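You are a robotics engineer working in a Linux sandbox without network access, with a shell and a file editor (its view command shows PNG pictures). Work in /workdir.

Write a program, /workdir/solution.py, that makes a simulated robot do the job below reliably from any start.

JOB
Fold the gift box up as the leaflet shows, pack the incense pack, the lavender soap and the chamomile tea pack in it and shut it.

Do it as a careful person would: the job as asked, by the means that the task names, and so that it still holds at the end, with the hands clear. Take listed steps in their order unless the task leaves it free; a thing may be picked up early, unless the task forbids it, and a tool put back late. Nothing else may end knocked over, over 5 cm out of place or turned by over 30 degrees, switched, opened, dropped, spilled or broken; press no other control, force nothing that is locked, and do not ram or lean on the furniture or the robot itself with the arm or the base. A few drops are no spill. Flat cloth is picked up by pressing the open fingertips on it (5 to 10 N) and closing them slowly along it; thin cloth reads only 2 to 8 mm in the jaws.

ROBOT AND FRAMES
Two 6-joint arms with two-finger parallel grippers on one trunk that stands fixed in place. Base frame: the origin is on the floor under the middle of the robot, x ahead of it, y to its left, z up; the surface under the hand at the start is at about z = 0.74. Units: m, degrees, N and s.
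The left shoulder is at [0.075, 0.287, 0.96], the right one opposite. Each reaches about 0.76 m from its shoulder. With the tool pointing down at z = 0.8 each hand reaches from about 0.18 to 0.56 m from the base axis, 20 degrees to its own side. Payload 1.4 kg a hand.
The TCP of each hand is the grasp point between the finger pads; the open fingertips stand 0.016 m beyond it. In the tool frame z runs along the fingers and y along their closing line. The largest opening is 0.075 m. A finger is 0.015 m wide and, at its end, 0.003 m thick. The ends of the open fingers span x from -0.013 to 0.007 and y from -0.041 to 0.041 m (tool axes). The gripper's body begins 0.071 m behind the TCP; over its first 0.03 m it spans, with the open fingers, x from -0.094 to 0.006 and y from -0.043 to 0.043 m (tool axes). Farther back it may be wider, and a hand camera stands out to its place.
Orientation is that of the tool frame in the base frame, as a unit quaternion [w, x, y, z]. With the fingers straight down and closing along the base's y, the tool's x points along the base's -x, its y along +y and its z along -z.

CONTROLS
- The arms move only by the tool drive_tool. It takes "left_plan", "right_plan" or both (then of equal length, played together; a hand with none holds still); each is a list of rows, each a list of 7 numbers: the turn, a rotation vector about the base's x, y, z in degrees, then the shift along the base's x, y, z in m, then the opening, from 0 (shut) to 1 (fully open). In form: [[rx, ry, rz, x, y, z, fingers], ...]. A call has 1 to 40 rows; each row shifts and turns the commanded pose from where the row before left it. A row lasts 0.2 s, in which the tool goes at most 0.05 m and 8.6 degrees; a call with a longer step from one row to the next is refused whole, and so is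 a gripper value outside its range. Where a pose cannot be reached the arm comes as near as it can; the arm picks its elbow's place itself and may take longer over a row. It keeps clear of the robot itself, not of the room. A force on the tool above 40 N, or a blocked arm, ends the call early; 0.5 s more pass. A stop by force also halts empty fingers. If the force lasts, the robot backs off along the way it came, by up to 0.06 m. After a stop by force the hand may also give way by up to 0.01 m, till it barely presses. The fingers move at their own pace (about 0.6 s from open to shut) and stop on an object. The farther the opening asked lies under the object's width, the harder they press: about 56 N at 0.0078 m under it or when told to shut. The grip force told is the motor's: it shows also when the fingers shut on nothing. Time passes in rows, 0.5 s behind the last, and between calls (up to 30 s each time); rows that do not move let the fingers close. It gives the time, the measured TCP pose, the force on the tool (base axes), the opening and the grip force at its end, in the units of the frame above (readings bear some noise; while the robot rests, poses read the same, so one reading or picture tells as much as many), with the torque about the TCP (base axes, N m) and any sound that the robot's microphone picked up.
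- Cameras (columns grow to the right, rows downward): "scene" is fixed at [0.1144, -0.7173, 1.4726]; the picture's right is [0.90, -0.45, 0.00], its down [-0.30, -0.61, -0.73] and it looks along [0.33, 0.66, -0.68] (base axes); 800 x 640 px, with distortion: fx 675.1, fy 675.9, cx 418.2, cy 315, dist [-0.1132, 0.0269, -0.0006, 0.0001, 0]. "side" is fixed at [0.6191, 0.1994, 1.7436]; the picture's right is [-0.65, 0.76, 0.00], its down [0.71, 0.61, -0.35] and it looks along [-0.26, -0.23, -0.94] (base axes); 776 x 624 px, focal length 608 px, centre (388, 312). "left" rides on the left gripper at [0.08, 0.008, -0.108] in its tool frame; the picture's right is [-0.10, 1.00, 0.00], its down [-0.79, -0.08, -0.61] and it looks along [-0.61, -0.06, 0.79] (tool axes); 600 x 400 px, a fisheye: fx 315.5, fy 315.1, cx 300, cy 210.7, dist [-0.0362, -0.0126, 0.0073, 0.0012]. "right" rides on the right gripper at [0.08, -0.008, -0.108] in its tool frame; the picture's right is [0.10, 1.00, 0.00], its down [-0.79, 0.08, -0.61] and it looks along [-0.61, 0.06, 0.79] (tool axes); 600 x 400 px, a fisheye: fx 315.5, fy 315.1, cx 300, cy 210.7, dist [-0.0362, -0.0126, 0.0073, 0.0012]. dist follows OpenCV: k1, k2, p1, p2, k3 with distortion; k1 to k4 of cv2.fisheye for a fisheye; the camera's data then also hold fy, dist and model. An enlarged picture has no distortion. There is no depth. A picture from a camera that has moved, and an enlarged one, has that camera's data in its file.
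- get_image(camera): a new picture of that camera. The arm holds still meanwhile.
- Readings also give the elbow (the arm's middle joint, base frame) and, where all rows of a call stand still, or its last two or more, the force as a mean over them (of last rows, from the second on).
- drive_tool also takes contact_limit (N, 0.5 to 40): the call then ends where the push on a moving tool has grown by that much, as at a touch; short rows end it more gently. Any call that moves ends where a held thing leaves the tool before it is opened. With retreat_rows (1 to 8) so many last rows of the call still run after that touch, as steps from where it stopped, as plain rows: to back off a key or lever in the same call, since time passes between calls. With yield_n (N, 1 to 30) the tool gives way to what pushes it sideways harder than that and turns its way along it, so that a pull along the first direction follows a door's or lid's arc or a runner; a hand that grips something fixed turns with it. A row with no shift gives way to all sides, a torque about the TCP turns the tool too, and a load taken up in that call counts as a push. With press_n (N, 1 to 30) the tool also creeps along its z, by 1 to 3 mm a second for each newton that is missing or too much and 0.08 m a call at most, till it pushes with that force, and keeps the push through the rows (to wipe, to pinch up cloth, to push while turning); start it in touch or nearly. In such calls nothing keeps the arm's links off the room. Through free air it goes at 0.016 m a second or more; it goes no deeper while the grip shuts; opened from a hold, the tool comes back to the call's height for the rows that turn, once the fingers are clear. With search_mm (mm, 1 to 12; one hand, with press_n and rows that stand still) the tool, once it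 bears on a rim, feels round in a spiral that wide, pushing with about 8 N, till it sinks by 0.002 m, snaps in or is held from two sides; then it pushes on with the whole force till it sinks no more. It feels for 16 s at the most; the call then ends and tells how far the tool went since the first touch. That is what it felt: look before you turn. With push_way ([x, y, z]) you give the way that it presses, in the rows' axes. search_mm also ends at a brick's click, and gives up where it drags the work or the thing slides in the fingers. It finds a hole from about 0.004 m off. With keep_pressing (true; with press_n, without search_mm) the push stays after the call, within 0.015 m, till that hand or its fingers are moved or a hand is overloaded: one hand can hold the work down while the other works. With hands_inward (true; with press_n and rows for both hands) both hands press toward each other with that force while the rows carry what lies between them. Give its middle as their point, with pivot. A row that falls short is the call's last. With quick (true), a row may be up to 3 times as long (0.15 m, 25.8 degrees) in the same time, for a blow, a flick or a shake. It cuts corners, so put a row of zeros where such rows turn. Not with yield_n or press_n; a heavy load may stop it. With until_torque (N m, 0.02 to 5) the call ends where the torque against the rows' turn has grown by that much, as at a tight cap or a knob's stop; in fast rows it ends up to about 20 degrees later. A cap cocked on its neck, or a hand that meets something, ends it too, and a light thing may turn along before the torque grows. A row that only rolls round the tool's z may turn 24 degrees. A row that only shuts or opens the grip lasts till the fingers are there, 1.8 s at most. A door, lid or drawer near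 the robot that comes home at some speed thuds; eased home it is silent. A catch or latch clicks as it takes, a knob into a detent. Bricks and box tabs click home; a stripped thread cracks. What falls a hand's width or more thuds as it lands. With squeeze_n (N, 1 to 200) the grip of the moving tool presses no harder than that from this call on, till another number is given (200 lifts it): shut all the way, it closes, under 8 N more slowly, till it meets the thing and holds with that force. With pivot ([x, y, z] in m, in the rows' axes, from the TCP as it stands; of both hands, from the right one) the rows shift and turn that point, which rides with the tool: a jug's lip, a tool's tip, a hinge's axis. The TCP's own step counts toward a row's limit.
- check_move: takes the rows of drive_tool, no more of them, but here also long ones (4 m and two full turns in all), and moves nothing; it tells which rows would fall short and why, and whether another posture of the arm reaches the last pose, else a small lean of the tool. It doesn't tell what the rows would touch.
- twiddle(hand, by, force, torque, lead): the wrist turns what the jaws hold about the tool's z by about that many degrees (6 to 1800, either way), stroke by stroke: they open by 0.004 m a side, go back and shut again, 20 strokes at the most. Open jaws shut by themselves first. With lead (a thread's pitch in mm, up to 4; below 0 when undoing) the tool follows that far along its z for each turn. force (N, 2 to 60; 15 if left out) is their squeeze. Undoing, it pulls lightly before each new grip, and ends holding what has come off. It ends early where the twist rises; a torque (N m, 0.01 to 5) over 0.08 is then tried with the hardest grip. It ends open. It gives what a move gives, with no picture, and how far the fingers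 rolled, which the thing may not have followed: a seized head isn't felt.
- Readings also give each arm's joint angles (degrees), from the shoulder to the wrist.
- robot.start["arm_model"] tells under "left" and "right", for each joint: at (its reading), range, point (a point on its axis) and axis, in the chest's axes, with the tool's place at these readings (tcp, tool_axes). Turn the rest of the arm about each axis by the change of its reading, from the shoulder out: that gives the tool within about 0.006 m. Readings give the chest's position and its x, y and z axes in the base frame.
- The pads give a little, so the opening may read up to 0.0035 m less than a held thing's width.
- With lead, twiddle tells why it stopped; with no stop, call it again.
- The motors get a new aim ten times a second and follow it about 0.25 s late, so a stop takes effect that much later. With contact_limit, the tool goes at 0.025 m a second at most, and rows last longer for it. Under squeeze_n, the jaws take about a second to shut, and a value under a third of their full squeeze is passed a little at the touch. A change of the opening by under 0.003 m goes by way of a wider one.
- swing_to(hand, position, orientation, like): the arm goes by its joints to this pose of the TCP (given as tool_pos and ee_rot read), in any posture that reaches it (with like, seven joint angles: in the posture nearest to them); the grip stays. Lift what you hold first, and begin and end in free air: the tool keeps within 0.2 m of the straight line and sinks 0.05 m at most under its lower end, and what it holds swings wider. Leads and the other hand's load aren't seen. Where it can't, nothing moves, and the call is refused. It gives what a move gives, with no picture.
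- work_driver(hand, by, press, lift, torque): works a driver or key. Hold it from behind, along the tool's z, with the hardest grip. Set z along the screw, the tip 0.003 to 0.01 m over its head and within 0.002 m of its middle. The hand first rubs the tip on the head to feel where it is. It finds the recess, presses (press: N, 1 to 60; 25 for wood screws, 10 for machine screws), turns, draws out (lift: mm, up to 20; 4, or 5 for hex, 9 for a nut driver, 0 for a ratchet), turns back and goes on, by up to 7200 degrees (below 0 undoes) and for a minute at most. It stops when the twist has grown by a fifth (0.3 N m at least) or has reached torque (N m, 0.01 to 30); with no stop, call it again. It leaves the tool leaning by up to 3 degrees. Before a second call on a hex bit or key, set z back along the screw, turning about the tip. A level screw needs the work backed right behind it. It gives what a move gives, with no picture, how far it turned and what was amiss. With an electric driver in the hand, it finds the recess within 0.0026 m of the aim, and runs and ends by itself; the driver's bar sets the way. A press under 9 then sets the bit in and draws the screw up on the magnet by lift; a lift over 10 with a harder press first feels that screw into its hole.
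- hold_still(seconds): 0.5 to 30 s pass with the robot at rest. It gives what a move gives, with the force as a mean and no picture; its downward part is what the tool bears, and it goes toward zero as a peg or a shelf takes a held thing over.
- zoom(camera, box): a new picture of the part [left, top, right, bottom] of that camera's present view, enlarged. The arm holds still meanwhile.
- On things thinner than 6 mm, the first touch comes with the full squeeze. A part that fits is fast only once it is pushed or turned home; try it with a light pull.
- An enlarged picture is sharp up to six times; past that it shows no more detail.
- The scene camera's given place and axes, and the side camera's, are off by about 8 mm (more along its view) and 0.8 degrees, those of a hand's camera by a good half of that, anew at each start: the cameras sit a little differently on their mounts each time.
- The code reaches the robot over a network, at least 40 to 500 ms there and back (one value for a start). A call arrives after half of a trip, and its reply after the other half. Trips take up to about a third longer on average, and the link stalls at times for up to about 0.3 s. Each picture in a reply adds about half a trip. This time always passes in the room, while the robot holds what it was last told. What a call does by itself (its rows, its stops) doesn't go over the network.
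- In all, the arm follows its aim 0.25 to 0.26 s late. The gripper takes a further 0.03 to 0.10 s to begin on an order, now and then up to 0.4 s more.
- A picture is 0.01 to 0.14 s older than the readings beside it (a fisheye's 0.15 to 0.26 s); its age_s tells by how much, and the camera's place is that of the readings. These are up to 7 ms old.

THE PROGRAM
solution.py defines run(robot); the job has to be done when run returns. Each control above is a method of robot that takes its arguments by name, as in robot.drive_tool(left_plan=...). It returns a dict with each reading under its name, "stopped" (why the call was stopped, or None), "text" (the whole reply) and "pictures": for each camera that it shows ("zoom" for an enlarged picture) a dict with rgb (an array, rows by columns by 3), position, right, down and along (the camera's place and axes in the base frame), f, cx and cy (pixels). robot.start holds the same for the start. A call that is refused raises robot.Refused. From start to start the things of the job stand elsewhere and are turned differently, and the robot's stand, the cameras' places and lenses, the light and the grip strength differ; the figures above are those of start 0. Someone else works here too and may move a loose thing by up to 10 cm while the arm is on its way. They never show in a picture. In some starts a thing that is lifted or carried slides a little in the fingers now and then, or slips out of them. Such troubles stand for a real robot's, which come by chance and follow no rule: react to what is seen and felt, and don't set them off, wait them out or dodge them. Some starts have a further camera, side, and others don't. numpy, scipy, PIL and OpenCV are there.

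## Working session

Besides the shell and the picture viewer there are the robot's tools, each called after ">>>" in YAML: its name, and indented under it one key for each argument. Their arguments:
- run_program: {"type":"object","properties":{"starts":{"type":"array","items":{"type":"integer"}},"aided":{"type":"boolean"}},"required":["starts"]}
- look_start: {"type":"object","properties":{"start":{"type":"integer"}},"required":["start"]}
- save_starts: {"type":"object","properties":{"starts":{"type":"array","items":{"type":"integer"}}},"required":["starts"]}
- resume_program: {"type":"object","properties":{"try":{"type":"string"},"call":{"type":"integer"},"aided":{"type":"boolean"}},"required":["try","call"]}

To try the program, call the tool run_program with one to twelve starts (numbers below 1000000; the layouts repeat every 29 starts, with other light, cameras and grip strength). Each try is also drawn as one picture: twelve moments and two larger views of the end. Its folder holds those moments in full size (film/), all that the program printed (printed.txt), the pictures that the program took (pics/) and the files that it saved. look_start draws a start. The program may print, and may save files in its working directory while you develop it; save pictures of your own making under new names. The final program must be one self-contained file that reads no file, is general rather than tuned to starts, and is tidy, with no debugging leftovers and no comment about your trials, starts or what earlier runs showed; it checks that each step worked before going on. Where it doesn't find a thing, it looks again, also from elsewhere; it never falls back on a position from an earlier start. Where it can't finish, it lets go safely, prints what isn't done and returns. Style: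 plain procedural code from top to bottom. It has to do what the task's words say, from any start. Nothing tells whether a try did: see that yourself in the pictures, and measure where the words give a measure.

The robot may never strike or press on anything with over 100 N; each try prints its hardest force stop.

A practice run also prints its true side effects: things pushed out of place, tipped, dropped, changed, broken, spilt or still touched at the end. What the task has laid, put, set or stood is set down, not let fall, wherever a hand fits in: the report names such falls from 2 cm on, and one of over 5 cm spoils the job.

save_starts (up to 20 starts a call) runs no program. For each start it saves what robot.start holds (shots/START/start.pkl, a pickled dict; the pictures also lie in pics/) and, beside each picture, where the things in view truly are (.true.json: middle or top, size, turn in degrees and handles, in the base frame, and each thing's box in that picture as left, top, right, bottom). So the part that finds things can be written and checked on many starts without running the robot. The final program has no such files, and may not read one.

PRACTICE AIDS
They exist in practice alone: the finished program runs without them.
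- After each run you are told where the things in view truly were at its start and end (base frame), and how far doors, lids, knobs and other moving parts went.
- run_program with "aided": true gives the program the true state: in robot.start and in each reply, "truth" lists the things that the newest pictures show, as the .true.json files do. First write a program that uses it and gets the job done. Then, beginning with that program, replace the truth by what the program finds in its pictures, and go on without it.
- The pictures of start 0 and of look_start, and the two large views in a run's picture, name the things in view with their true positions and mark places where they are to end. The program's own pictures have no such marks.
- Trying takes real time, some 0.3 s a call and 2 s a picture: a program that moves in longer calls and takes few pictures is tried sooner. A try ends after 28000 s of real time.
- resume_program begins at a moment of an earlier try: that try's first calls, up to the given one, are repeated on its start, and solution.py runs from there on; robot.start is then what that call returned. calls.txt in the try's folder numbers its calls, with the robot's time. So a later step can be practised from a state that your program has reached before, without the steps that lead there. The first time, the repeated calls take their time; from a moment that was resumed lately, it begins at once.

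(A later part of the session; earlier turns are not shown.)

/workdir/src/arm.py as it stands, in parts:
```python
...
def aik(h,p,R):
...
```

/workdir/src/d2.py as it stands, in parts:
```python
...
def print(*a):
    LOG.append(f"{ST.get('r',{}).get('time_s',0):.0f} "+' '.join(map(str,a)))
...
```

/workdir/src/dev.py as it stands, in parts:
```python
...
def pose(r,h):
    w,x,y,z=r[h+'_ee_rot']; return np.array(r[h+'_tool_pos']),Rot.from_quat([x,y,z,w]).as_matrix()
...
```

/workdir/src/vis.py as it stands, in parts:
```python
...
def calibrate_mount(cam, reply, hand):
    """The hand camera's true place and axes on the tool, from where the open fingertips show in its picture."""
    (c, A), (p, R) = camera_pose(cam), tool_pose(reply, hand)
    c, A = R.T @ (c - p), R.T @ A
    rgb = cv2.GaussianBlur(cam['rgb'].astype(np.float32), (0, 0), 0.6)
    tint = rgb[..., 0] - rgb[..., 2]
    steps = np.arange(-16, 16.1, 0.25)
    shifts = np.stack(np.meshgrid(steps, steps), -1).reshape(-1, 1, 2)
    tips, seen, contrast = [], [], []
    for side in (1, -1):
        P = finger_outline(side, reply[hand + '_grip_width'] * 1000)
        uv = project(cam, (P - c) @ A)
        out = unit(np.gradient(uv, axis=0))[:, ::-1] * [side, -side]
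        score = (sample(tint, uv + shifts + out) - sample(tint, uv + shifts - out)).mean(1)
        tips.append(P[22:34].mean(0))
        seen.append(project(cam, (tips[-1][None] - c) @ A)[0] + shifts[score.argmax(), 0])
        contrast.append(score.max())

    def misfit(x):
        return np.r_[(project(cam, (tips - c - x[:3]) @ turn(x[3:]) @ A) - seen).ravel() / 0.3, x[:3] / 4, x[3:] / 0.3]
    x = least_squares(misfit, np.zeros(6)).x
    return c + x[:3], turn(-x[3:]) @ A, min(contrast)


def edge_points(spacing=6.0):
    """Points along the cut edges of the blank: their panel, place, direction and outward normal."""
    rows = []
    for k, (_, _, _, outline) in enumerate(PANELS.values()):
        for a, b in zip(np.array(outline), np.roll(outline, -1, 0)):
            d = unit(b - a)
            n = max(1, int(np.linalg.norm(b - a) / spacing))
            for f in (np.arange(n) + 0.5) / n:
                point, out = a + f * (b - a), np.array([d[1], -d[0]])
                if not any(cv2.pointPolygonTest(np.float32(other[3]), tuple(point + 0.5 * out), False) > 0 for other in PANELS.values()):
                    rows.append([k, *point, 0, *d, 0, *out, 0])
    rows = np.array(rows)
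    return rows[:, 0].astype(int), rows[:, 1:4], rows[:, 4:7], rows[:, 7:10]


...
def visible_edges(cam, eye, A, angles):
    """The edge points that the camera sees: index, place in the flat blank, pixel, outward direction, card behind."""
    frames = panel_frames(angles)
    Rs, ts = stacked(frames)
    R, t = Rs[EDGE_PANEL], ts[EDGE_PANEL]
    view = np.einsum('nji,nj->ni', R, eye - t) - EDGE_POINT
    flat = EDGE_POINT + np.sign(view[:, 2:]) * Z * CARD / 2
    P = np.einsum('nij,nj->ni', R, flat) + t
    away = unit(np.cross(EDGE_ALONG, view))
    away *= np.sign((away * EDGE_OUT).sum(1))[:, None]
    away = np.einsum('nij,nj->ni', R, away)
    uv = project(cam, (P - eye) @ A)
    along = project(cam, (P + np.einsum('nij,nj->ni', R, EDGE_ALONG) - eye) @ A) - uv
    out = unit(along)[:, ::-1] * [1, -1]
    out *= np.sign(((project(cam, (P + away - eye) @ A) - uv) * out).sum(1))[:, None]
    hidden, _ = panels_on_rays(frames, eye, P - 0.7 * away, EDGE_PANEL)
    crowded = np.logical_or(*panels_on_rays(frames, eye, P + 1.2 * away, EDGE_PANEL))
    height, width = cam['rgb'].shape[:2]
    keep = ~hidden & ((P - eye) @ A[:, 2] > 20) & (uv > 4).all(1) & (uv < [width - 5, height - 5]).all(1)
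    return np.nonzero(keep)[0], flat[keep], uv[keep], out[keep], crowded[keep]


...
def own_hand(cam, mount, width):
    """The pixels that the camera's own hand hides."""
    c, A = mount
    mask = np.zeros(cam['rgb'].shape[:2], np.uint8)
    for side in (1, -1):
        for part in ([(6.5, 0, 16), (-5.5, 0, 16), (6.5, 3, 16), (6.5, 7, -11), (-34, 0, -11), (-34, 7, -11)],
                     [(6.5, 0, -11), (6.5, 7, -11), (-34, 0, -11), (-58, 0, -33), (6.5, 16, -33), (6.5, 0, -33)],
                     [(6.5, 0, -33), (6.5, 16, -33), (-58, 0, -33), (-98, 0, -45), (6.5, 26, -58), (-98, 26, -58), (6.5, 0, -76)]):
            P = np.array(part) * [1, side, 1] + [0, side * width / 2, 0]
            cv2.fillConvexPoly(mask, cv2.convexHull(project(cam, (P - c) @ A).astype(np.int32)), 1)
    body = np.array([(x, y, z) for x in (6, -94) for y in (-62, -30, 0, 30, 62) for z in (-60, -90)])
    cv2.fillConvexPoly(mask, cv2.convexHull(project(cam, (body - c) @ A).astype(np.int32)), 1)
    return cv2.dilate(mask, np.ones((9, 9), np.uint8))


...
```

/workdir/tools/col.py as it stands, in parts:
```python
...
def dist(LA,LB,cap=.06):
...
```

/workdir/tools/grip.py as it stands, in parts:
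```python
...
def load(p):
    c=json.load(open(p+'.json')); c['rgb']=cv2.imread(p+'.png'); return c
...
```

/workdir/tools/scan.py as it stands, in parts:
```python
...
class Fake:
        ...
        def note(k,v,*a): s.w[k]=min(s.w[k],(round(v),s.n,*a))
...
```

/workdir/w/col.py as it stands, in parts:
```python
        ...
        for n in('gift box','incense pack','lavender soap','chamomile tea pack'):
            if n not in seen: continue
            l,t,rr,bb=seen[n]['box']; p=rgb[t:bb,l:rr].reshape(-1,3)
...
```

View /workdir/v/a.jpg

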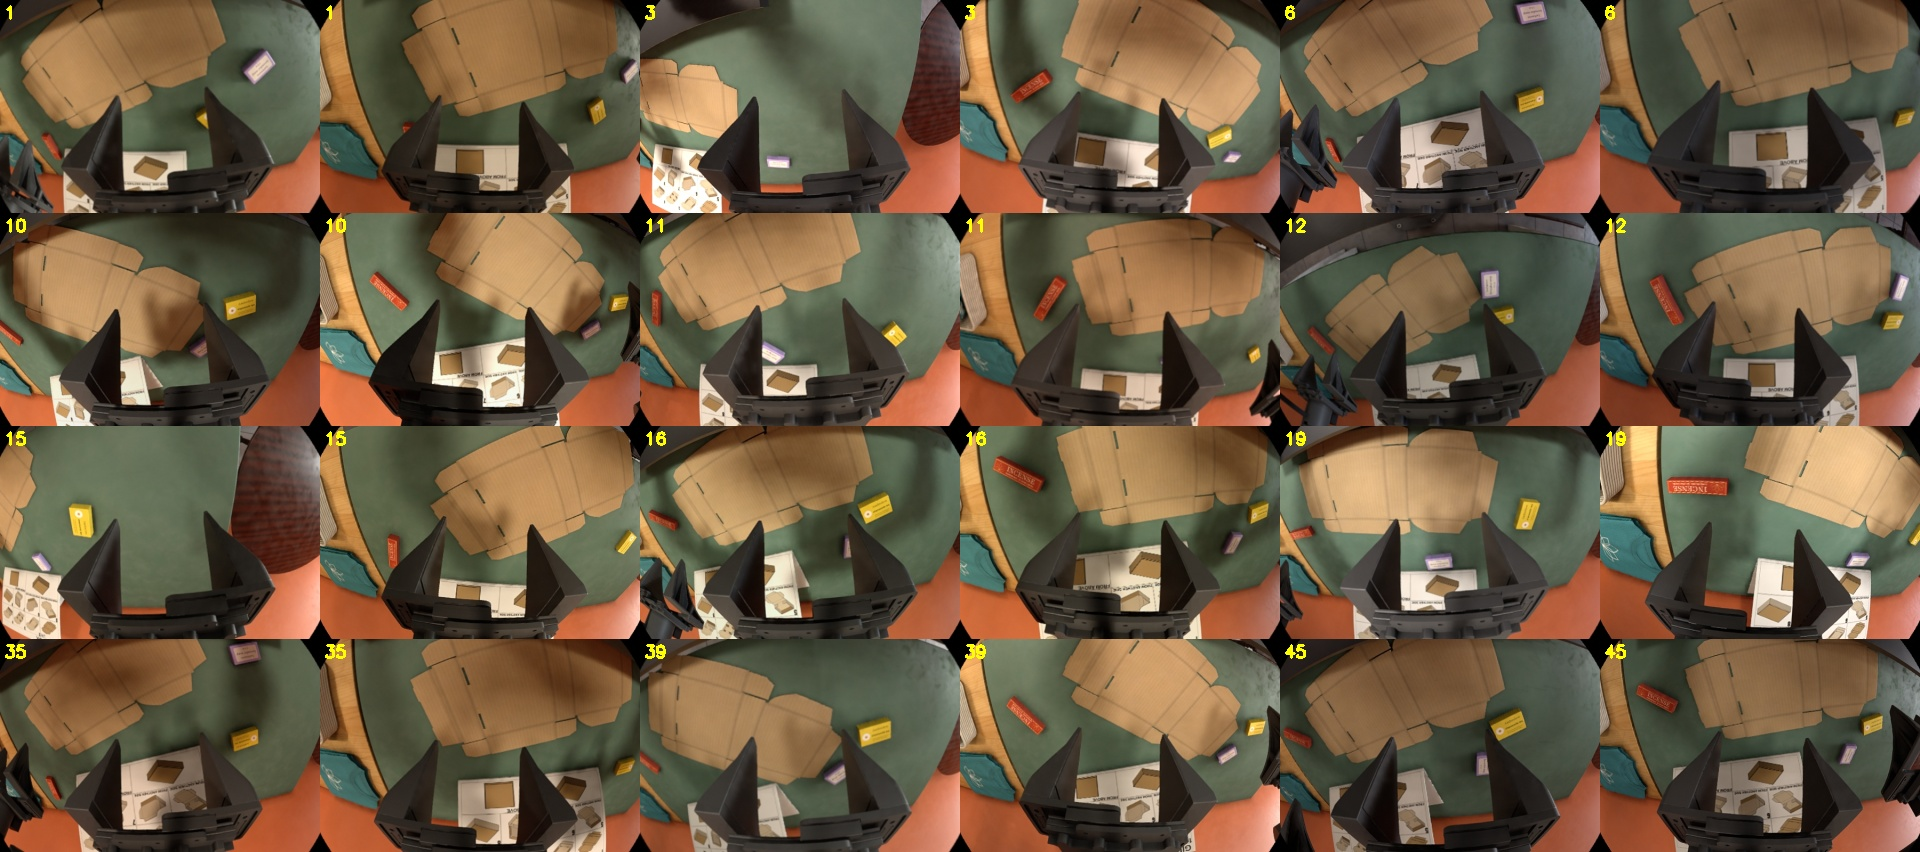

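```bash
cd /workdir; sed -i "s/if n not in seen: continue/if 'box' not in seen.get(n,{}): continue/" w/col.py; python3 w/col.py; grep -h -A1 " lost" runs/05[56]*/log.txt | cut -c1-60 | head -24
```

```text
few shots/13 left 2592
cloth 91 [-0.37 -0.16 -0.12 -0.1  -0.08] [-0.33 -0.28 -0.23 -0.18 -0.14] [ 58.07  80.44  97.66 112.97 135.58]
gift box 59 [0.22 0.23 0.27 0.31 0.4 ] [-0.53 -0.45 -0.39 -0.35 -0.32] [ 76.33  97.58 130.16 157.57 185.03] [0.36 0.36 0.38 0.43 0.57] [-0.3  -0.2  -0.17 -0.14 -0.12] [0.89 1.19 1.36 1.49 1.71]
incense pack 75 [0.79 0.86 0.94 1.04 1.18] [-0.73 -0.63 -0.52 -0.38 -0.27] [18.97 34.22 54.88 67.4  87.86] [0.89 0.98 1.05 1.18 1.34] [-0.49 -0.39 -0.29 -0.15 -0.09] [0.25 0.36 0.55 0.69 0.85]
lavender soap 67 [0.13 0.14 0.18 0.25 0.3 ] [0.08 0.13 0.2  0.24 0.3 ] [ 76.4   83.49 102.95 136.11 173.82] [0.23 0.27 0.3  0.37 0.46] [0.36 0.37 0.41 0.45 0.49] [0.7  0.82 1.05 1.36 1.52]
chamomile tea pack 82 [0.12 0.18 0.23 0.28 0.38] [-1.67 -1.41 -1.23 -1.07 -0.89] [ 57.49  97.74 139.22 186.82 207.04] [0.24 0.3  0.35 0.45 0.61] [-1.39 -1.18 -1.   -0.87 -0.69] [0.56 1.08 1.47 1.84 1.92]
44   lost 1 4 stopped in row 2 (right hand): the held thing 
47 pinch   l e[-7 1 2] a2 F[ 2 -0 1] T[-6 26 2] w2.1 g52 tip
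--
101   lost 2 4 stopped in row 3 (right hand): the held thing
103 pinch   l e[10 -3 5] a3 F[ 1 -0 2] T[ 20 -34  0] w2.0 g5
--
547   lost 5 6 stopped in row 6 (right hand): the held thing
550 20      l e[ 8 -5 44] a5 F[-8 13 16] T[-13  0 -12] w0.0 
--
73   lost 1 4 stopped in row 2 (right hand): the held thing 
76 pinch   l e[-5 1 2] a2 F[-7 7 2] T[-2 20 0] w1.9 g57 tip[
--
135   lost 1 4 stopped in row 2 (right hand): the held thing
138 pinch   l e[12 -4 7] a4 F[0 2 3] T[ 16 -32 -3] w1.9 g57 
--
69   lost 2 4 stopped in row 3 (right hand): the held thing 
72 pinch   l e[-4 0 2] a1 F[ 7 -6 1] T[-7 24 -9] w2.1 g57 ti
--
132   lost 1 4 stopped in row 2 (right hand): the held thing
134 pinch   l e[ 6 -2 6] a2 F[1 1 1] T[ 7 -27 -5] w2.2 g57 t
--
50   lost 1 4 stopped in row 2 (right hand): the held thing 
52 pinch   l e[-7 1 3] a2 F[-0 -0 2] T[-6 26 1] w2.3 g57 tip
--
```

```bash
cd /workdir
mkdir -p fin; cat > fin/1_model.py <<'E'
"""Folds the gift box up from its flat blank, packs the three things in it and shuts it.

Lengths are in mm, angles in degrees. The box frame has its origin on the table under the middle of the box's floor,
X across the box and away from the robot, Y toward the lid and Z up. The steps are written for a lid that lies to the
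robot's left; where it lies to the right, all readings, pictures and orders are mirrored.
"""
import re
from collections import namedtuple
from types import SimpleNamespace

import cv2
import numpy as np
from scipy.optimize import least_squares, minimize
from scipy.spatial.transform import Rotation

TABLE = 740.0
CARD = 2.8
X, Y, Z = np.eye(3)
SIDE = {'left': 1, 'right': -1}
ITEMS = {'incense pack': (130, 30, 20), 'lavender soap': (75, 46, 20), 'chamomile tea pack': (80, 50, 21)}

Pose = namedtuple('Pose', 'p R grip')

link = SimpleNamespace()
arms = {hand: SimpleNamespace() for hand in SIDE}
box = SimpleNamespace()
items = {}


class Mishap(Exception):
    """A step did not go as planned."""


def check(condition, complaint):
    if not condition:
        raise Mishap(complaint)


# ---------------------------------------------------------------- geometry

def turn(vector):
    """Rotation matrix of a rotation vector in degrees."""
    return cv2.Rodrigues(np.radians(np.array(vector, float)))[0]


def turn_of(R):
    return np.degrees(Rotation.from_matrix(R).as_rotvec())


def norm(v):
    return np.linalg.norm(v, axis=-1)


def unit(v):
    return v / (norm(v)[..., None] + 1e-9)


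def heading(v):
    return np.degrees(np.arctan2(v[1], v[0]))


def both_halves(half):
    """An outline that is symmetric in X, from its half at X > 0."""
    return half + [(-x, y) for x, y in half[::-1]]


def blank_panels():
    """name: (parent, a point on the crease, the axis about which it folds up, its outline in the flat blank).
    The names that end in + lie at X > 0, those in - at X < 0."""
    panels = {
        'floor': (None, (0, 0), Z, both_halves([(91.6, -81.5), (91.6, 81.5)])),
        'front': ('floor', (0, -81.5), -X, both_halves([(93, -131), (93, -81.5)])),
        'top': ('front', (0, -129.6), -X, both_halves([(89, -136.5), (89, -129.6)])),
        'inner': ('top', (0, -136.5), -X, both_halves([(86.3, -183.3), (89, -136.5)])),
        'back': ('floor', (0, 81.5), X, both_halves([(91.4, 81.5), (91.4, 130.8)])),
        'lid': ('back', (0, 129.6), X, both_halves([(88.2, 129.6), (88.2, 284)])),
        'flap': ('lid', (0, 282.5), X, both_halves([(82.5, 282.5), (71, 324)])),
    }
    for s in (1, -1):
        side = named('side', s)
        for name, parent, point, axis, outline in (
                ('side', 'floor', (91.6, 0), -s * Y, [(91.6, -79), (139.8, -79), (139.8, 79), (91.6, 79)]),
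                ('ear', side, (0, -78.3), -X, [(95, -78.3), (95, -138.7), (128.2, -138.7), (138, -118), (138, -78.3)]),
                ('rear', side, (0, 78.3), X, [(95, 78.3), (138, 78.3), (138, 114.5), (128.1, 134.4), (95, 134.4)]),
                ('tab', 'inner', (0, 0), Z, [(33, -183.3), (33, -186.3), (68, -186.3), (68, -183.3)]),
                ('wing', 'lid', (87.2, 0), -s * Y, [(87.2, 136.5), (96, 138.4), (103.6, 143.2), (116.6, 159.4),
                                                    (127.5, 180.5), (127.5, 262), (87.2, 277)])):
            panels[named(name, s)] = (parent, (s * point[0], point[1]), axis, [(s * x, y) for x, y in outline][::s])
    return panels


def named(kind, s):
    return kind + ('+' if s > 0 else '-')


PANELS = blank_panels()


def panel_frames(angles):
    """For each panel (R, t), which carry a point of the flat blank to its place in the box frame."""
    frames = {None: (np.eye(3), CARD / 2 * Z)}
    for name, (parent, point, axis, _) in PANELS.items():
        R, t = frames[parent]
        fold, point = turn(axis * angles.get(name, 0)), np.array([*point, 0.0])
        frames[name] = (R @ fold, t + R @ (point - fold @ point))
    return frames


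def stacked_frames(angles):
    frames = panel_frames(angles)
    return np.array([frames[name][0] for name in PANELS]), np.array([frames[name][1] for name in PANELS])


def points_round(outline, spacing):
    """Points along a closed outline, with its corners."""
    corners = np.array(outline, float)
    return np.vstack([np.linspace(a, b, int(norm(b - a) / spacing) + 1, endpoint=False)
                      for a, b in zip(corners, np.roll(corners, -1, 0))])


def cuboid(size, centre, yaw):
    rim = points_round(both_halves([(size[0] / 2, -size[1] / 2), (size[0] / 2, size[1] / 2)]), 45)
    return np.vstack([np.c_[rim, np.full(len(rim), z)] for z in (-size[2] / 2, size[2] / 2)]) @ turn(yaw * Z).T + centre


def shoulder(hand):
    return np.array([60.0, 300 * SIDE[hand], 960])


def joint_margin(hand, pose):
    """How far (degrees) the arm's tightest joint stays from its limit at this pose (base frame); below 0 out of reach."""
    wrist = pose.p - pose.R @ [44, 0, 166.3] - shoulder(hand)
    swing = turn(heading(wrist) * Z)
    along = swing.T @ pose.R[:, 2]
    pitch, lean = np.degrees([np.arctan2(-along[0], -along[2]), np.arcsin(along[1])])
    reach = swing.T @ wrist - 20 * X + turn(pitch * Y) @ (74 * Z)
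    upper, fore = 264, np.hypot(245, 60)
    cosine = (reach @ reach - upper ** 2 - fore ** 2) / (2 * upper * fore)
    if cosine > 1:
        return upper + fore - norm(reach) - 12
    bend = np.arccos(max(cosine, -1))
    lift = np.degrees(np.arctan2(reach[0], reach[2]) - np.arctan2(fore * np.sin(bend), upper + fore * np.cos(bend)))
    elbow = np.degrees(bend - np.arctan2(245, 60))
    roll = heading((swing @ turn(pitch * Y) @ turn(lean * X)).T @ -pose.R[:, 0])
    return min(88 - abs(lift), 85 - abs(elbow), 88 - abs(pitch - lift - elbow + 0), 88 - abs(lean), 118 - abs(roll),
               np.degrees(bend) - 12)
E
cat > fin/2_vision.py <<'E'


# ---------------------------------------------------------------- reading pictures

# log(red / green) and log(blue / green)
COLOURS = {'grey': (0.08, -0.06), 'cloth': (-0.12, -0.23), 'card': (0.32, -0.45),
           'incense pack': (0.95, -0.5), 'lavender soap': (0.18, 0.2), 'chamomile tea pack': (0.25, -1.2)}


def project(view, P):
    """Pixels of points given in the fisheye camera's own axes."""
    r = np.hypot(P[..., 0], P[..., 1]) + 1e-9
    t = np.arctan2(r, P[..., 2])
    k = np.polyval([*view.dist[::-1], 1], np.minimum(t * t, 2)) * t / r
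    return k[..., None] * P[..., :2] * view.focal + view.centre


def pixels(view, P):
    """Pixels of points in the base frame."""
    return project(view, (P - view.eye) @ view.axes)


def sample(image, uv):
    uv = uv.astype(np.float32)
    return cv2.remap(image, uv[..., 0], uv[..., 1], cv2.INTER_LINEAR, borderMode=cv2.BORDER_REPLICATE)


def cover(shape, outlines):
    """A mask of the convex hulls of these sets of pixels."""
    mask = np.zeros(shape[:2], np.uint8)
    for uv in outlines:
        cv2.fillConvexPoly(mask, cv2.convexHull((16 * uv).astype(np.int32)), 1, shift=4)
    return mask


def own_hand(view, mount, width):
    """The pixels that the camera's own hand hides."""
    finger = ([(6.5, 0, 16), (-5.5, 0, 16), (6.5, 3, 16), (6.5, 7, -11), (-34, 0, -11), (-34, 7, -11)],
              [(6.5, 0, -11), (6.5, 7, -11), (-34, 0, -11), (-58, 0, -33), (6.5, 16, -33), (6.5, 0, -33)],
              [(6.5, 0, -33), (6.5, 16, -33), (-58, 0, -33), (-98, 0, -45), (6.5, 26, -58), (-98, 26, -58), (6.5, 0, -76)])
    parts = [np.array(part) * [1, s, 1] + s * width / 2 * Y for part in finger for s in (1, -1)]
    parts.append(np.array([(x, y, z) for x in (6, -94) for y in (-62, -30, 0, 30, 62) for z in (-60, -90)]))
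    mask = cover(view.rgb.shape, [project(view, (part - mount[0]) @ mount[1]) for part in parts])
    return cv2.dilate(mask, np.ones((9, 9), np.uint8))


def chroma(rgb):
    return np.log((rgb[..., ::2] + 4) / (rgb[..., 1:2] + 4))


def colour_cast(rgb):
    """How far the cloth in this picture lies off its usual colour, as far as a cast can explain it."""
    cloth = chroma(rgb)[(norm(chroma(rgb) - COLOURS['cloth']) < 0.17) & (rgb[..., 1] > 40)]
    return np.clip(np.median(cloth, 0) - COLOURS['cloth'], -0.1, 0.1) if len(cloth) > 10000 else np.zeros(2)


def sort_colours(view):
    """For each colour a mask of the pixels that are nearest to it."""
    rgb = cv2.GaussianBlur(view.rgb, (0, 0), 0.7)
    nearest = norm(chroma(rgb)[..., None, :] - np.array(list(COLOURS.values()))).argmin(-1)
    nearest[rgb.max(2) < 22] = 0
    masks = {name: ((nearest == k) & (view.hidden == 0)).astype(np.float32) for k, name in enumerate(COLOURS)}
    masks['lavender soap'] *= rgb[..., 2] > 55
    return masks


def climb(score, start, steps):
    """The local maximum of the score, and its place."""
    simplex = np.vstack([np.zeros(len(steps)), np.eye(len(steps))])
    result = minimize(lambda x: -score(start + x * steps), simplex[0], method='Nelder-Mead',
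                      options=dict(initial_simplex=simplex, xatol=0.04, fatol=np.inf))
    return -result.fun, start + result.x * steps


def calibrate_mount(view, mount, width):
    """The camera's true place and axes on the tool, from where the open fingertips show against card."""
    corners = np.array([(-20, 0, 2.6), (-5.5, 0, 16), (6.5, 0, 16), (6.5, 2.3, 16), (6.5, 6.0, -5)])
    rim = np.vstack([np.linspace(a, b, n, endpoint=False) for a, b, n in zip(corners, corners[1:], (14, 12, 4, 24))])
    place, axes = mount
    tint = view.rgb[..., 0] - view.rgb[..., 2]
    steps = np.arange(-20, 20.1, 0.25)
    shifts = np.stack(np.meshgrid(steps, steps), -1).reshape(-1, 1, 2)
    tips, seen = [], []
    for s in (1, -1):
        P = rim * [1, s, 1] + s * (width / 2 + 0.7) * Y
        uv = project(view, (P - place) @ axes)
        out = unit(np.gradient(uv, axis=0))[:, ::-1] * [s, -s]
        contrast = (sample(tint, uv + shifts + out) - sample(tint, uv + shifts - out)).mean(1)
        link.note('contrast', contrast.max().round(1), shifts[contrast.argmax(), 0])  #D
        check(contrast.max() > 10, 'a fingertip does not show against the card')
        tips.append(P[22:34].mean(0))
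        seen.append(project(view, (tips[-1] - place) @ axes) + shifts[contrast.argmax(), 0])

    def misfit(x):
        return np.r_[(project(view, (tips - place - x[:3]) @ turn(x[3:]) @ axes) - seen).ravel() / 0.3, x[:3] / 4, x[3:] / 0.3]
    x = least_squares(misfit, np.zeros(6)).x
    return place + x[:3], turn(-x[3:]) @ axes


# ---------------------------------------------------------------- the box in a picture: roughly, by its silhouette

RIMS = [points_round(outline, 50) for _, _, _, outline in PANELS.values()]


def panel_rims(angles):
    return [rim @ R[:, :2].T + t for rim, R, t in zip(RIMS, *stacked_frames(angles))]


def silhouette(view, rims, origin, axes):
    """The box's mask in the picture, at a quarter of its size."""
    uv = pixels(view, np.vstack(rims) @ axes.T + origin) / 4 - 0.375
    return cover(view.evidence.shape, np.split(uv, np.cumsum([len(rim) for rim in rims[:-1]])))


def card_evidence(view):
    masks = view.colours
    evidence = masks['card'] - masks['cloth'] - 0.3 * (masks['grey'] + masks['incense pack'])
    return cv2.resize(evidence, None, fx=0.25, fy=0.25, interpolation=cv2.INTER_AREA)


def overlap(views, rims, origin, axes):
    return sum((view.evidence * silhouette(view, rims, origin, axes)).sum() for view in views)


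def fit_silhouette(views, origin, axes, angles, free, slack):
    """Moves the box, and the creases in `free` (name: expected error), till it covers most card and least cloth.
    slack: the expected error of its place and of its turn. Gives the score and the new origin, axes and angles."""
    sigma = np.array([slack[0], slack[0], slack[1], *free.values()], float)

    def state(x):
        return (origin + [x[0], x[1], 0], axes @ turn(x[2] * Z),
                {**angles, **{name: angles.get(name, 0) + change for name, change in zip(free, x[3:])}})

    def score(x):
        o, B, a = state(x)
        return overlap(views, panel_rims(a), o, B) - 6 * (x / sigma) @ (x / sigma)
    best, x = climb(score, np.zeros(len(sigma)), sigma)
    return (best, *state(x))


# ---------------------------------------------------------------- the box in a picture: finely, by its edges

def cut_edges():
    """Points along the cut edges of the blank: their panel, place, direction and outward normal."""
    outlines = [np.float32(panel[3]) for panel in PANELS.values()]
    rows = []
    for k, outline in enumerate(outlines):
        for a, b in zip(outline, np.roll(outline, -1, 0)):
            along = unit(b - a)
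            out = along[::-1] * [1, -1]
            count = max(1, int(norm(b - a) / 6))
            for point in a + (np.arange(count)[:, None] + 0.5) / count * (b - a):
                if all(cv2.pointPolygonTest(other, tuple(point + 0.5 * out), False) <= 0 for other in outlines):
                    rows.append([k, *point, 0, *along, 0, *out, 0])
    rows = np.array(rows)
    return rows[:, 0].astype(int), rows[:, 1:4], rows[:, 4:7], rows[:, 7:10]


EDGE_PANEL, EDGE_POINT, EDGE_ALONG, EDGE_OUT = cut_edges()


def carried(R, P):
    return np.einsum('nij,nj->ni', R, P)


def panels_on_rays(Rs, ts, eye, P):
    """Whether another panel lies in front of each edge point P, and whether one lies behind it, seen from the eye."""
    before, behind = np.zeros((2, len(P)), bool)
    for k, (R, t, panel) in enumerate(zip(Rs, ts, PANELS.values())):
        a, b = (eye - t) @ R, (P - t) @ R
        corners = np.array(panel[3])
        sides = np.roll(corners, -1, 0) - corners
        for level in (-CARD / 2, CARD / 2):
            f = (a[2] - level) / (a[2] - b[:, 2] + 1e-9)
            d = (a + f[:, None] * (b - a))[:, None, :2] - corners
            hit = (sides[:, 0] * d[..., 1] - sides[:, 1] * d[..., 0] >= 0).all(1) & (EDGE_PANEL != k) & (f > 0)
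            before |= hit & (f < 1)
            behind |= hit & (f >= 1)
    return before, behind


def visible_edges(view, eye, axes, angles):
    """The edge points in view: their panel, place in the flat blank, pixel, outward direction, and if card lies behind."""
    Rs, ts = stacked_frames(angles)
    R, t = Rs[EDGE_PANEL], ts[EDGE_PANEL]
    sight = carried(R.transpose(0, 2, 1), eye - t) - EDGE_POINT
    flat = EDGE_POINT + np.sign(sight[:, 2:]) * Z * CARD / 2
    P = carried(R, flat) + t
    away = unit(np.cross(EDGE_ALONG, sight))
    away = carried(R, away * np.sign((away * EDGE_OUT).sum(1))[:, None])
    uv = project(view, (P - eye) @ axes)
    out = unit(project(view, (P + carried(R, EDGE_ALONG) - eye) @ axes) - uv)[:, ::-1] * [1, -1]
    out *= np.sign(((project(view, (P + away - eye) @ axes) - uv) * out).sum(1))[:, None]
    hidden = panels_on_rays(Rs, ts, eye, P - 0.7 * away)[0]
    crowded = np.logical_or(*panels_on_rays(Rs, ts, eye, P + 1.2 * away))
    keep = ~hidden & ((P - eye) @ axes[:, 2] > 20) & (uv > 4).all(1) & (uv < np.array(view.rgb.shape[1::-1]) - 5).all(1)
    return EDGE_PANEL[keep], flat[keep], uv[keep], out[keep], crowded[keep]


def find_edges(view, uv, out, reach):
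    """How far along `out` the picture shows card ending, and how plainly."""
    steps = np.arange(-reach - 3, reach + 3.1, 0.5)
    line = uv[:, None] + steps[:, None] * out[:, None]
    red, green, _ = np.moveaxis(sample(view.rgb, line), 2, 0)
    brown = (red - green) / (red + green + 25) / 0.13
    dark = 0.6 - red[:, 9:-3] / (red[:, :-12] + 1)
    plain = np.clip(np.minimum(brown[:, :-12] - 0.2, np.maximum(-brown[:, 12:] - 0.1, dark)) * 4, 0, 1)
    slope = ((red - green)[:, 5:-7] - (red - green)[:, 7:-5]) / (red[:, :-12] + 20)
    score = slope * plain * (sample(view.hidden, line)[:, 6:-6] == 0) * np.exp(-0.5 * (steps[6:-6] / reach) ** 2)
    k = np.clip(score.argmax(1), 1, score.shape[1] - 2)
    a, b, c = (slope[np.arange(len(k)), k + j] for j in (-1, 0, 1))
    fine = np.clip((a - c) / (2 * (a - 2 * b + c) - 1e-9), -1, 1)
    return steps[6:-6][k] + fine / 2, np.clip(score.max(1) / 0.04, 0, 1)


def fit_edges(view, origin, axes, angles, free, slack):
    """Fits the camera's pose in the box frame, and the creases in `free`, to the card's edges in the picture.
    Gives the number of edge points that agree, the camera's place and axes, and the angles."""
    eye, pivot = axes.T @ (view.eye - origin), axes.T @ (view.tool - origin)
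    sigma = np.array([slack[0], slack[0], 3, 2, 2, slack[1], *free.values()], float)
    x = np.zeros(len(sigma))

    def state(x):
        R = turn(x[3:6])
        return (R @ (eye - pivot) + pivot + x[:3], R @ axes.T @ view.axes,
                {**angles, **{name: angles.get(name, 0) + change for name, change in zip(free, x[6:])}})

    def misfit(x):
        e, A, a = state(x)
        Rs, ts = stacked_frames(a)
        return (project(view, (carried(Rs[panel], flat) + ts[panel] - e) @ A) * out).sum(1) - goal
    for reach in (16, 10, 5, 3):
        panel, flat, uv, out, crowded = visible_edges(view, *state(x))
        if len(panel) < 10:
            return (0, *state(x))
        offset, weight = find_edges(view, uv, out, reach)
        weight *= ~crowded | (reach < 6)
        goal = (uv * out).sum(1) + offset
        J = np.array([misfit(x + d) - misfit(x - d) for d in np.eye(len(x)) * 0.05]).T / 0.1
        for scale in np.geomspace(reach, max(reach / 8, 0.5), 6):
            r = misfit(x)
            w = weight / (1 + (r / scale) ** 2) ** 2 / (2 + scale ** 2)
            x = x - np.linalg.solve(J.T @ (J * w[:, None]) + np.diag(sigma ** -2), J.T @ (w * r) + x / sigma ** 2)
    return (int(((weight > 0.5) & (abs(misfit(x)) < 1.2)).sum()), *state(x))


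def fit_box(view, origin, axes, guesses, free, slack):
    """The best fit from these guesses of the angles: the agreeing edge points, the camera's place and axes in the
    box frame, the angles, and the share of the box's silhouette that the picture shows to be cloth."""
    starts = [(origin, axes, guesses[0])]
    starts += [fit_silhouette([view], origin, axes, angles, free, slack)[1:] for angles in guesses]
    fits = []
    for start in starts:
        count, eye, A, angles = fit_edges(view, *start, free, slack)
        B = view.axes @ A.T
        inside = view.evidence[silhouette(view, panel_rims(angles), view.eye - B @ eye, B) > 0]
        bare = (inside < -0.9).sum() / max((abs(inside) > 0.9).sum(), 1)
        fits.append((count + inside.sum() / 15, SimpleNamespace(count=count, eye=eye, axes=A, angles=angles, bare=bare)))
    return max(fits, key=lambda fit: fit[0])[1]


# ---------------------------------------------------------------- the things to pack in a picture

def fit_item(view, name, centre, yaw, give):
    """Fits the thing's silhouette to its colour; its height may change by about `give`."""
    masks, size = view.colours, np.array(ITEMS[name])
    evidence = masks[name] - masks['cloth'] - 0.6 * masks['card']

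    def outline(x, size):
        return cover(evidence.shape, [pixels(view, cuboid(size, x[:3], x[3]))])

    def score(x):
        return cv2.mean(evidence * outline(x, size))[0] * evidence.size / area - 0.004 * ((x[2] - centre[2]) / give) ** 2
    area = max(outline(np.r_[centre, yaw], size).sum(), 1)
    x = climb(score, np.r_[centre, yaw], np.array([12, 12, give, 25]))[1]
    inside = outline(x, size) > 0
    ring = (outline(x, size + [36, 36, 0]) > 0) & ~inside & (view.hidden == 0)
    free = (masks['cloth'] + masks['card'])[ring].sum() / max(ring.sum(), 1)
    return SimpleNamespace(centre=x[:3], yaw=x[3], quality=max(evidence[inside].sum(), 0) / max(inside.sum(), 60) * free)


def spot_item(view, name, give=0.1):
    """The likeliest place of the thing in this picture, or None."""
    blobs = cv2.morphologyEx(view.colours[name].astype(np.uint8), cv2.MORPH_CLOSE, np.ones((7, 7), np.uint8))
    _, _, stats, middles = cv2.connectedComponentsWithStats(blobs)
    grid = np.mgrid[130:800:5, -750:750:5, TABLE + 10:TABLE + 11].reshape(3, -1).T
    uv = pixels(view, grid)
    fits = []
    for k in np.argsort(-stats[1:, 4])[:6] + 1:
        miss = norm(uv - middles[k])
        if stats[k, 4] > 40 and miss.min() < 10:
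            fits += [fit_item(view, name, grid[miss.argmin()], yaw, give) for yaw in (0, 60, 120)]
    return max((fit for fit in fits if fit.quality > 0.15), key=lambda fit: fit.quality, default=None)
E
cat > tools/off.py <<'E'
# offline helpers: load model+vision, make views from saved pictures
import pickle,json,glob,time,sys
exec(open('/workdir/fin/1_model.py').read()); exec(open('/workdir/fin/2_vision.py').read())
link.note=lambda *a:None
np.set_printoptions(precision=1,suppress=True,linewidth=200)
def mkview(cam,p,R,mount,width,cast=None):
    rgb=cv2.GaussianBlur(cam['rgb'].astype(np.float32),(0,0),.7)
    c=colour_cast(rgb) if cast is None else cast
    v=SimpleNamespace(rgb=(rgb*np.exp([-c[0],0,-c[1]])).astype(np.float32),dist=cam['dist'],focal=np.array([cam['f'],cam['fy']]),centre=np.array([cam['cx'],cam['cy']]),eye=p+R@mount[0],axes=R@mount[1],tool=p)
    v.hidden=own_hand(v,mount,width); v.colours=sort_colours(v); v.evidence=card_evidence(v); return v
def startview(st,h):
    cam=st['pictures'][h]; w,x,y,z=st[h+'_ee_rot']; R=Rotation.from_quat([x,y,z,w]).as_matrix(); p=np.array(st[h+'_tool_pos'])*1000
    A=Rotation.from_matrix(np.array([cam['right'],cam['down'],cam['along']]).T).as_matrix()
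    return mkview(cam,p,R,(R.T@(np.array(cam['position'])*1000-p),R.T@A),75)
E
cat > w/t1.py <<'E'
exec(open('tools/off.py').read()); exec(open('src/arm.py').read())
rng=np.random.default_rng(0); e=[]
for _ in range(2000):
    h=['left','right'][rng.integers(2)]; p=rng.uniform([200,-400,750],[600,400,1000]); R=turn(rng.normal(0,25,3))@turn(rng.uniform(0,360)*Z)@np.diag([1.,-1,-1])
    a=aik(h,p/1000,R)[1]; b=joint_margin(h,Pose(p,R,0))
    if a>-5: e.append(abs(a-b))
print('ik',np.percentile(e,[50,95,100]))
t0=time.time(); out=[]
for s in list(range(20))+[35,39,45]:
    d=f'shots/{s}'; st=pickle.load(open(d+'/start.pkl','rb')); T={}
    for f in glob.glob(d+'/pics/*.true.json'):
        for t in json.load(open(f))['things']: T.setdefault(t['name'],t)
    V=[startview(st,h) for h in SIDE]; o=f'{s:2d}'
    for n in ITEMS:
        for v in V:
            f=spot_item(v,n)
            o+=' |   -         ' if f is None else f" | {f.quality:.2f} {norm(f.centre[:2]-np.array(T[n]['centre'][:2])*1000):4.0f} {(f.yaw-T[n]['yaw']+90)%180-90:3.0f}"
    print(o)
print(time.time()-t0)
E
python3 w/t1.py
```

```text
ik [11.9 57.6 90. ]
 0 | 0.38 1099 -48 | 0.70   47  -2 |   -          |   -          | 0.76   33  -1 |   -         
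 1 | 0.80 1113  -7 | 0.44  661 -25 | 0.38    9  -3 |   -          |   -          | 0.63   18   8
 2 | 0.25 1170 -64 |   -          | 0.42   41  -3 | 0.26   41  -1 | 0.82   37   1 |   -         
 3 | 0.32  577 -33 | 0.76    6  -1 | 0.17    7  -3 | 0.39   37  -2 |   -          | 0.61   24  -1
 4 |   -          | 0.33  860  74 | 0.31   11   3 | 0.25   39  -4 | 0.82   13   1 | 0.49   31  -7
 5 | 0.54   19   7 | 0.51  923 -65 |   -          | 0.29   49  -5 |   -          | 0.51   49   4
 6 | 0.64 1121   2 |   -          | 0.31   10   0 |   -          | 0.75   10   1 | 0.79   46   0
 7 | 0.62   74  -0 | 0.47   16  -1 | 0.39   31   2 | 0.32   36   1 | 0.63   34  -3 | 0.44   29  -6
 8 | 0.66 1115 -64 |   -          | 0.18   46 -84 | 0.37   39   3 | 0.83   10   5 | 0.55   41  -1
 9 | 0.78 1199 -57 | 0.72   31   4 | 0.28   11   2 |   -          |   -          | 0.25   75 -20
10 | 0.62   56   4 | 0.47    6   1 |   -          | 0.18   37   0 | 0.81   18   1 | 0.82   36   3
11 | 0.81   35  -3 | 0.81   11  -1 | 0.25   26  -2 |   -          | 0.60   32  -4 | 0.67   60  -0
12 | 0.77   47   3 | 0.70    4  -1 | 0.33   15   3 | 0.29    7   3 | 0.28    3  88 | 0.58    6  -7
13 | 0.71   48  -3 |   -          | 0.40   10  -0 | 0.31   28  -3 |   -          | 0.68   34   1
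14 | 0.81   19  -3 | 0.74    8  -4 | 0.36   24   1 |   -          | 0.79   21   1 | 0.83   57  -3
15 | 0.40 1150 -25 | 0.27   33   3 | 0.30   50   1 |   -          | 0.70   21  -3 | 0.52   37  -6
16 | 0.66   20   2 | 0.79    9   1 |   -          | 0.16   36   0 | 0.84   12  -1 | 0.47   33  -6
17 | 0.30 1129 -58 | 0.41   21   3 |   -          | 0.21   53  -1 |   -          | 0.53   31 -10
18 |   -          | 0.46    7   2 |   -          |   -          |   -          | 0.42   32  10
19 | 0.50   20   1 | 0.63   19  -5 | 0.30   10  -1 | 0.33   33  -5 | 0.72    2  -3 | 0.62   42 -12
35 | 0.66  551 -81 | 0.73  666 -81 | 0.29   10   1 |   -          | 0.84   10   0 | 0.83   58   3
39 | 0.72   79  10 | 0.47   11   4 | 0.17   22  -1 | 0.30   33   6 | 0.72   22   1 | 0.17   31  -5
45 | 0.81    6   3 | 0.89   20   3 |   -          | 0.29   15   1 | 0.86    9  -1 | 0.43   19   2
59.06113862991333
```

```bash
cd /workdir; python3 - <<'E'
import re
p='fin/1_model.py'; s=open(p).read()
s=s.replace("88 - abs(pitch - lift - elbow + 0)","88 - abs(pitch - lift - elbow + 90)")
open(p,'w').write(s)
p='fin/2_vision.py'; s=open(p).read()
s=s.replace("'card': (0.32, -0.45),\n","'card': (0.32, -0.45), 'dark wood': (0.6, -0.05),\n")
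s=s.replace("""    ring = (outline(x, size + [36, 36, 0]) > 0) & ~inside & (view.hidden == 0)
    free = (masks['cloth'] + masks['card'])[ring].sum() / max(ring.sum(), 1)
    return SimpleNamespace(centre=x[:3], yaw=x[3], quality=max(evidence[inside].sum(), 0) / max(inside.sum(), 60) * free)
""","""    ring = (outline(x, size + [40, 40, 10]) > 0) & ~inside
    free = (masks['cloth'] + masks['card'] - 4 * masks[name])[ring].sum() / max(ring.sum(), 1)
    quality = max(evidence[inside].sum(), 0) / max(inside.sum(), 300) * max(free, 0) ** 2
    return SimpleNamespace(centre=x[:3], yaw=x[3], quality=quality)
""")
s=s.replace("fit.quality > 0.15","fit.quality > 0.08")
s=s.replace("return cv2.mean(evidence * outline(x, size))[0] * evidence.size / area -","return float(np.vdot(evidence, outline(x, size))) / area -")
s=s.replace("    return cv2.dilate(mask, np.ones((9, 9), np.uint8))","    mask[[0, -1]] = mask[:, [0, -1]] = 1\n    return cv2.dilate(mask, np.ones((9, 9), np.uint8))")
open(p,'w').write(s)
E
python3 w/t1.py | awk 'NR==1||/ [0-9][0-9][0-9]+ /||NR>24'
cat > w/t2.py <<'E'
exec(open('tools/off.py').read())
rng=np.random.default_rng(int(sys.argv[2]) if len(sys.argv)>2 else 0); t0=time.time()
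for run in sys.argv[1].split(','):
  for k,L in enumerate(pickle.load(open(f'runs/{run}/log.pkl','rb'))):
    F=L['fit']
    if not F: continue
    h=L['h']; R0=F['A']@L['mount'][1].T; p0=F['eye']-R0@L['mount'][0]
    T=turn(rng.normal(0,[1,1,2.5])); R=T@R0; p=p0+rng.normal(0,[6,6,2])
    v=mkview(L['cam'],p+[0,0,740],R,L['mount'],L['read'][h+'_grip_width']*1000,np.zeros(2))
    free={n:max(s,4) for n,s in L['free'].items()}; ang=dict(F['angles']); g={**ang,**{n:ang[n]+rng.normal(0,4) for n in free}}
    f=fit_box(v,np.array([0,0,740.]),np.eye(3),[g],free,(10,4)); R1=f.axes@L['mount'][1].T; p1=f.eye-R1@L['mount'][0]
    d=p1-p0; bad=norm(d)>2 or any(abs(f.angles[n]-ang[n])>2 for n in free) or f.bare>.08 or f.count<30
    if bad: print(run[-3:],k,h[0],f.count,F['good'],f'bare{f.bare:.2f}',d.round(),*[f"{n}{f.angles[n]:.0f}/{ang[n]:.0f}" for n in free])
print(time.time()-t0)
E
python3 w/t2.py 056_start150,056_start92 & python3 w/t2.py 056_start121,056_start208; wait
```

```text
ik [ 0.   8.  28.7]
17 | 0.25  117 -11 | 0.15   21   1 |   -          |   -          |   -          | 0.52   31 -10
55.805290937423706
121 6 l 52 63 bare0.00 [-3.  7.  2.] side+52/51 side-2/-0
121 7 l 44 44 bare0.00 [1. 0. 2.] side+67/68
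121 8 l 48 50 bare0.00 [-10.   9.  -2.] side+92/87 side-1/1
121 11 l 75 77 bare0.01 [ 0. -4. -2.] side+91/87 side-49/49
121 12 l 44 41 bare0.01 [-1. -5. -2.] side-78/75
121 13 l 83 81 bare0.02 [1. 3. 2.] side+85/87 side-85/85
121 14 r 89 92 bare0.00 [ 0.  1. -4.] side+89/86 side-88/85 ear+-13/-16
121 15 r 70 70 bare0.01 [-0. -0. -2.] side+90/86 side-91/84 ear--13/-13
121 16 r 76 74 bare0.01 [1. 1. 0.] side+90/86 side-88/86 rear--11/-12
121 17 l 72 72 bare0.00 [ 0. -0. -2.] side+87/87 side-84/86 rear+-16/-15
121 18 r 49 49 bare0.01 [-1.  2.  0.] side+88/86 side-88/85
121 20 r 46 42 bare0.20 [-1. -1. -1.]
121 22 l 51 51 bare0.04 [-0.  1. -0.] back44/41 lid12/16
121 23 l 55 59 bare0.05 [ 0. -3. -0.] back35/35 lid15/15
121 24 l 8 7 bare0.18 [ 9. -3. -0.] back33/30 lid11/15
121 25 r 60 59 bare0.01 [ 2. -1.  2.] back24/24
121 26 r 22 11 bare0.00 [-7.  3. -2.]
208 7 l 70 64 bare0.02 [ 3.  4. -1.] side+46/50 side-0/-0
208 8 l 42 42 bare0.00 [ 3.  5. -1.] side+68/68
208 9 l 41 42 bare0.01 [ 0. -5. -1.] side+84/84 side-1/-0
208 10 r 70 70 bare0.01 [-0.  2.  2.]
208 12 l 78 71 bare0.02 [-1. -3. -1.] side+72/84 side-48/49
208 13 l 41 42 bare0.00 [-2. -4. -2.] side-80/76
208 15 r 88 85 bare0.01 [-0.  0. -1.] side+80/84 side-84/83 ear+-14/-16
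208 19 r 59 57 bare0.02 [-0.  2.  1.] side+84/84 side-84/85
208 21 r 46 45 bare0.22 [-0. -0. -0.]
208 23 l 54 50 bare0.06 [-1.  5.  1.] back42/45 lid17/16
208 24 l 62 59 bare0.06 [ 0. -4.  1.] back42/38 lid11/15
208 25 l 32 32 bare0.10 [-2.  1. -2.] back37/36 lid15/16
208 27 r 29 31 bare0.00 [ 1. -2.  1.]
208 28 l 32 38 bare0.02 [ 1. -2.  1.]
208 29 l 46 45 bare0.04 [-2. -1. -2.]
208 31 l 50 46 bare0.06 [ 7.  4. -1.] back22/23 lid19/17
37.30389404296875
150 6 l 72 68 bare0.00 [ 1. -2.  2.] side+50/49 side-1/0
150 7 l 50 51 bare0.00 [1. 1. 2.] side+66/67
150 8 l 61 60 bare0.00 [-4.  5. -1.] side+89/85 side-0/1
150 11 l 79 81 bare0.01 [ 1. -4. -1.] side+88/85 side-50/49
150 12 l 49 52 bare0.00 [ 2. -6. -1.] side-79/76
150 13 l 80 83 bare0.01 [ 2. -1.  3.] side+84/85 side-85/84
150 14 r 96 88 bare0.01 [ 0.  0. -3.] side+86/85 side-87/84 ear+-15/-15
150 15 r 71 67 bare0.01 [-1. -0. -3.] side+85/85 side-91/83 ear--16/-15
150 16 r 92 91 bare0.01 [ 1. -0. -1.] side+87/85 side-86/85 rear--14/-14
150 17 l 72 71 bare0.00 [ 0. -1. -2.] side+86/84 side-83/85 rear+-15/-12
150 18 r 45 46 bare0.01 [-1.  3.  0.] side+86/85 side-88/85
150 19 r 91 89 bare0.01 [-1.  1.  2.] front24/24
150 20 r 43 42 bare0.20 [-1. -0. -0.]
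150 22 l 49 54 bare0.05 [-0. -0. -1.] back46/42 lid14/18
150 23 l 62 58 bare0.07 [-6.  1.  0.] back37/36 lid14/16
150 24 l 18 19 bare0.02 [ 6. -5. -1.] back40/36 lid10/14
150 26 r 29 31 bare0.01 [-1.  0. -1.]
150 30 l 45 53 bare0.07 [ 10. -10.  -2.] back26/20 lid13/18
t92 5 l 79 77 bare0.02 [ 2. -1. -1.] side+49/51 side--0/-0
t92 6 l 50 50 bare0.00 [-0. -3.  1.] side+71/68
t92 7 l 74 77 bare0.01 [1. 5. 1.] side+83/85 side-1/0
t92 8 r 76 75 bare0.00 [-0.  2.  1.]
t92 10 l 78 84 bare0.02 [ 2. -6. -3.] side+87/85 side-51/49
t92 11 l 41 38 bare0.00 [-6. -6.  1.] side-82/75
t92 14 r 74 72 bare0.01 [1. 3. 0.] side+90/85 side-92/84 ear--14/-14
t92 15 r 85 13 bare0.02 [-0. -1. -3.] side+84/85 side-86/85 rear--11/-9
t92 16 l 67 51 bare0.00 [ 3. 16.  1.] side+91/85 side-90/84 rear+-11/-12
t92 17 r 52 49 bare0.02 [-4. -4. -4.] side+91/85 side-85/85
t92 19 r 42 43 bare0.21 [ 2. -0. -0.]
t92 21 l 52 50 bare0.07 [-1. -8.  0.] back48/42 lid12/17
t92 22 l 62 57 bare0.07 [-0.  5. -2.] back37/37 lid12/14
t92 23 l 21 39 bare0.14 [ 0. -6.  1.] back33/33 lid23/17
t92 24 r 60 59 bare0.01 [ 1. -1. -2.] back12/12
t92 25 r 59 48 bare0.01 [ 3.  7. -3.]
t92 27 l 47 36 bare0.05 [ 3.  0. -0.]
t92 28 r 58 55 bare0.01 [ 3. -5. -1.]
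t92 29 l 65 65 bare0.02 [-5. -3.  1.] back5/6 lid19/16
37.53629112243652
```

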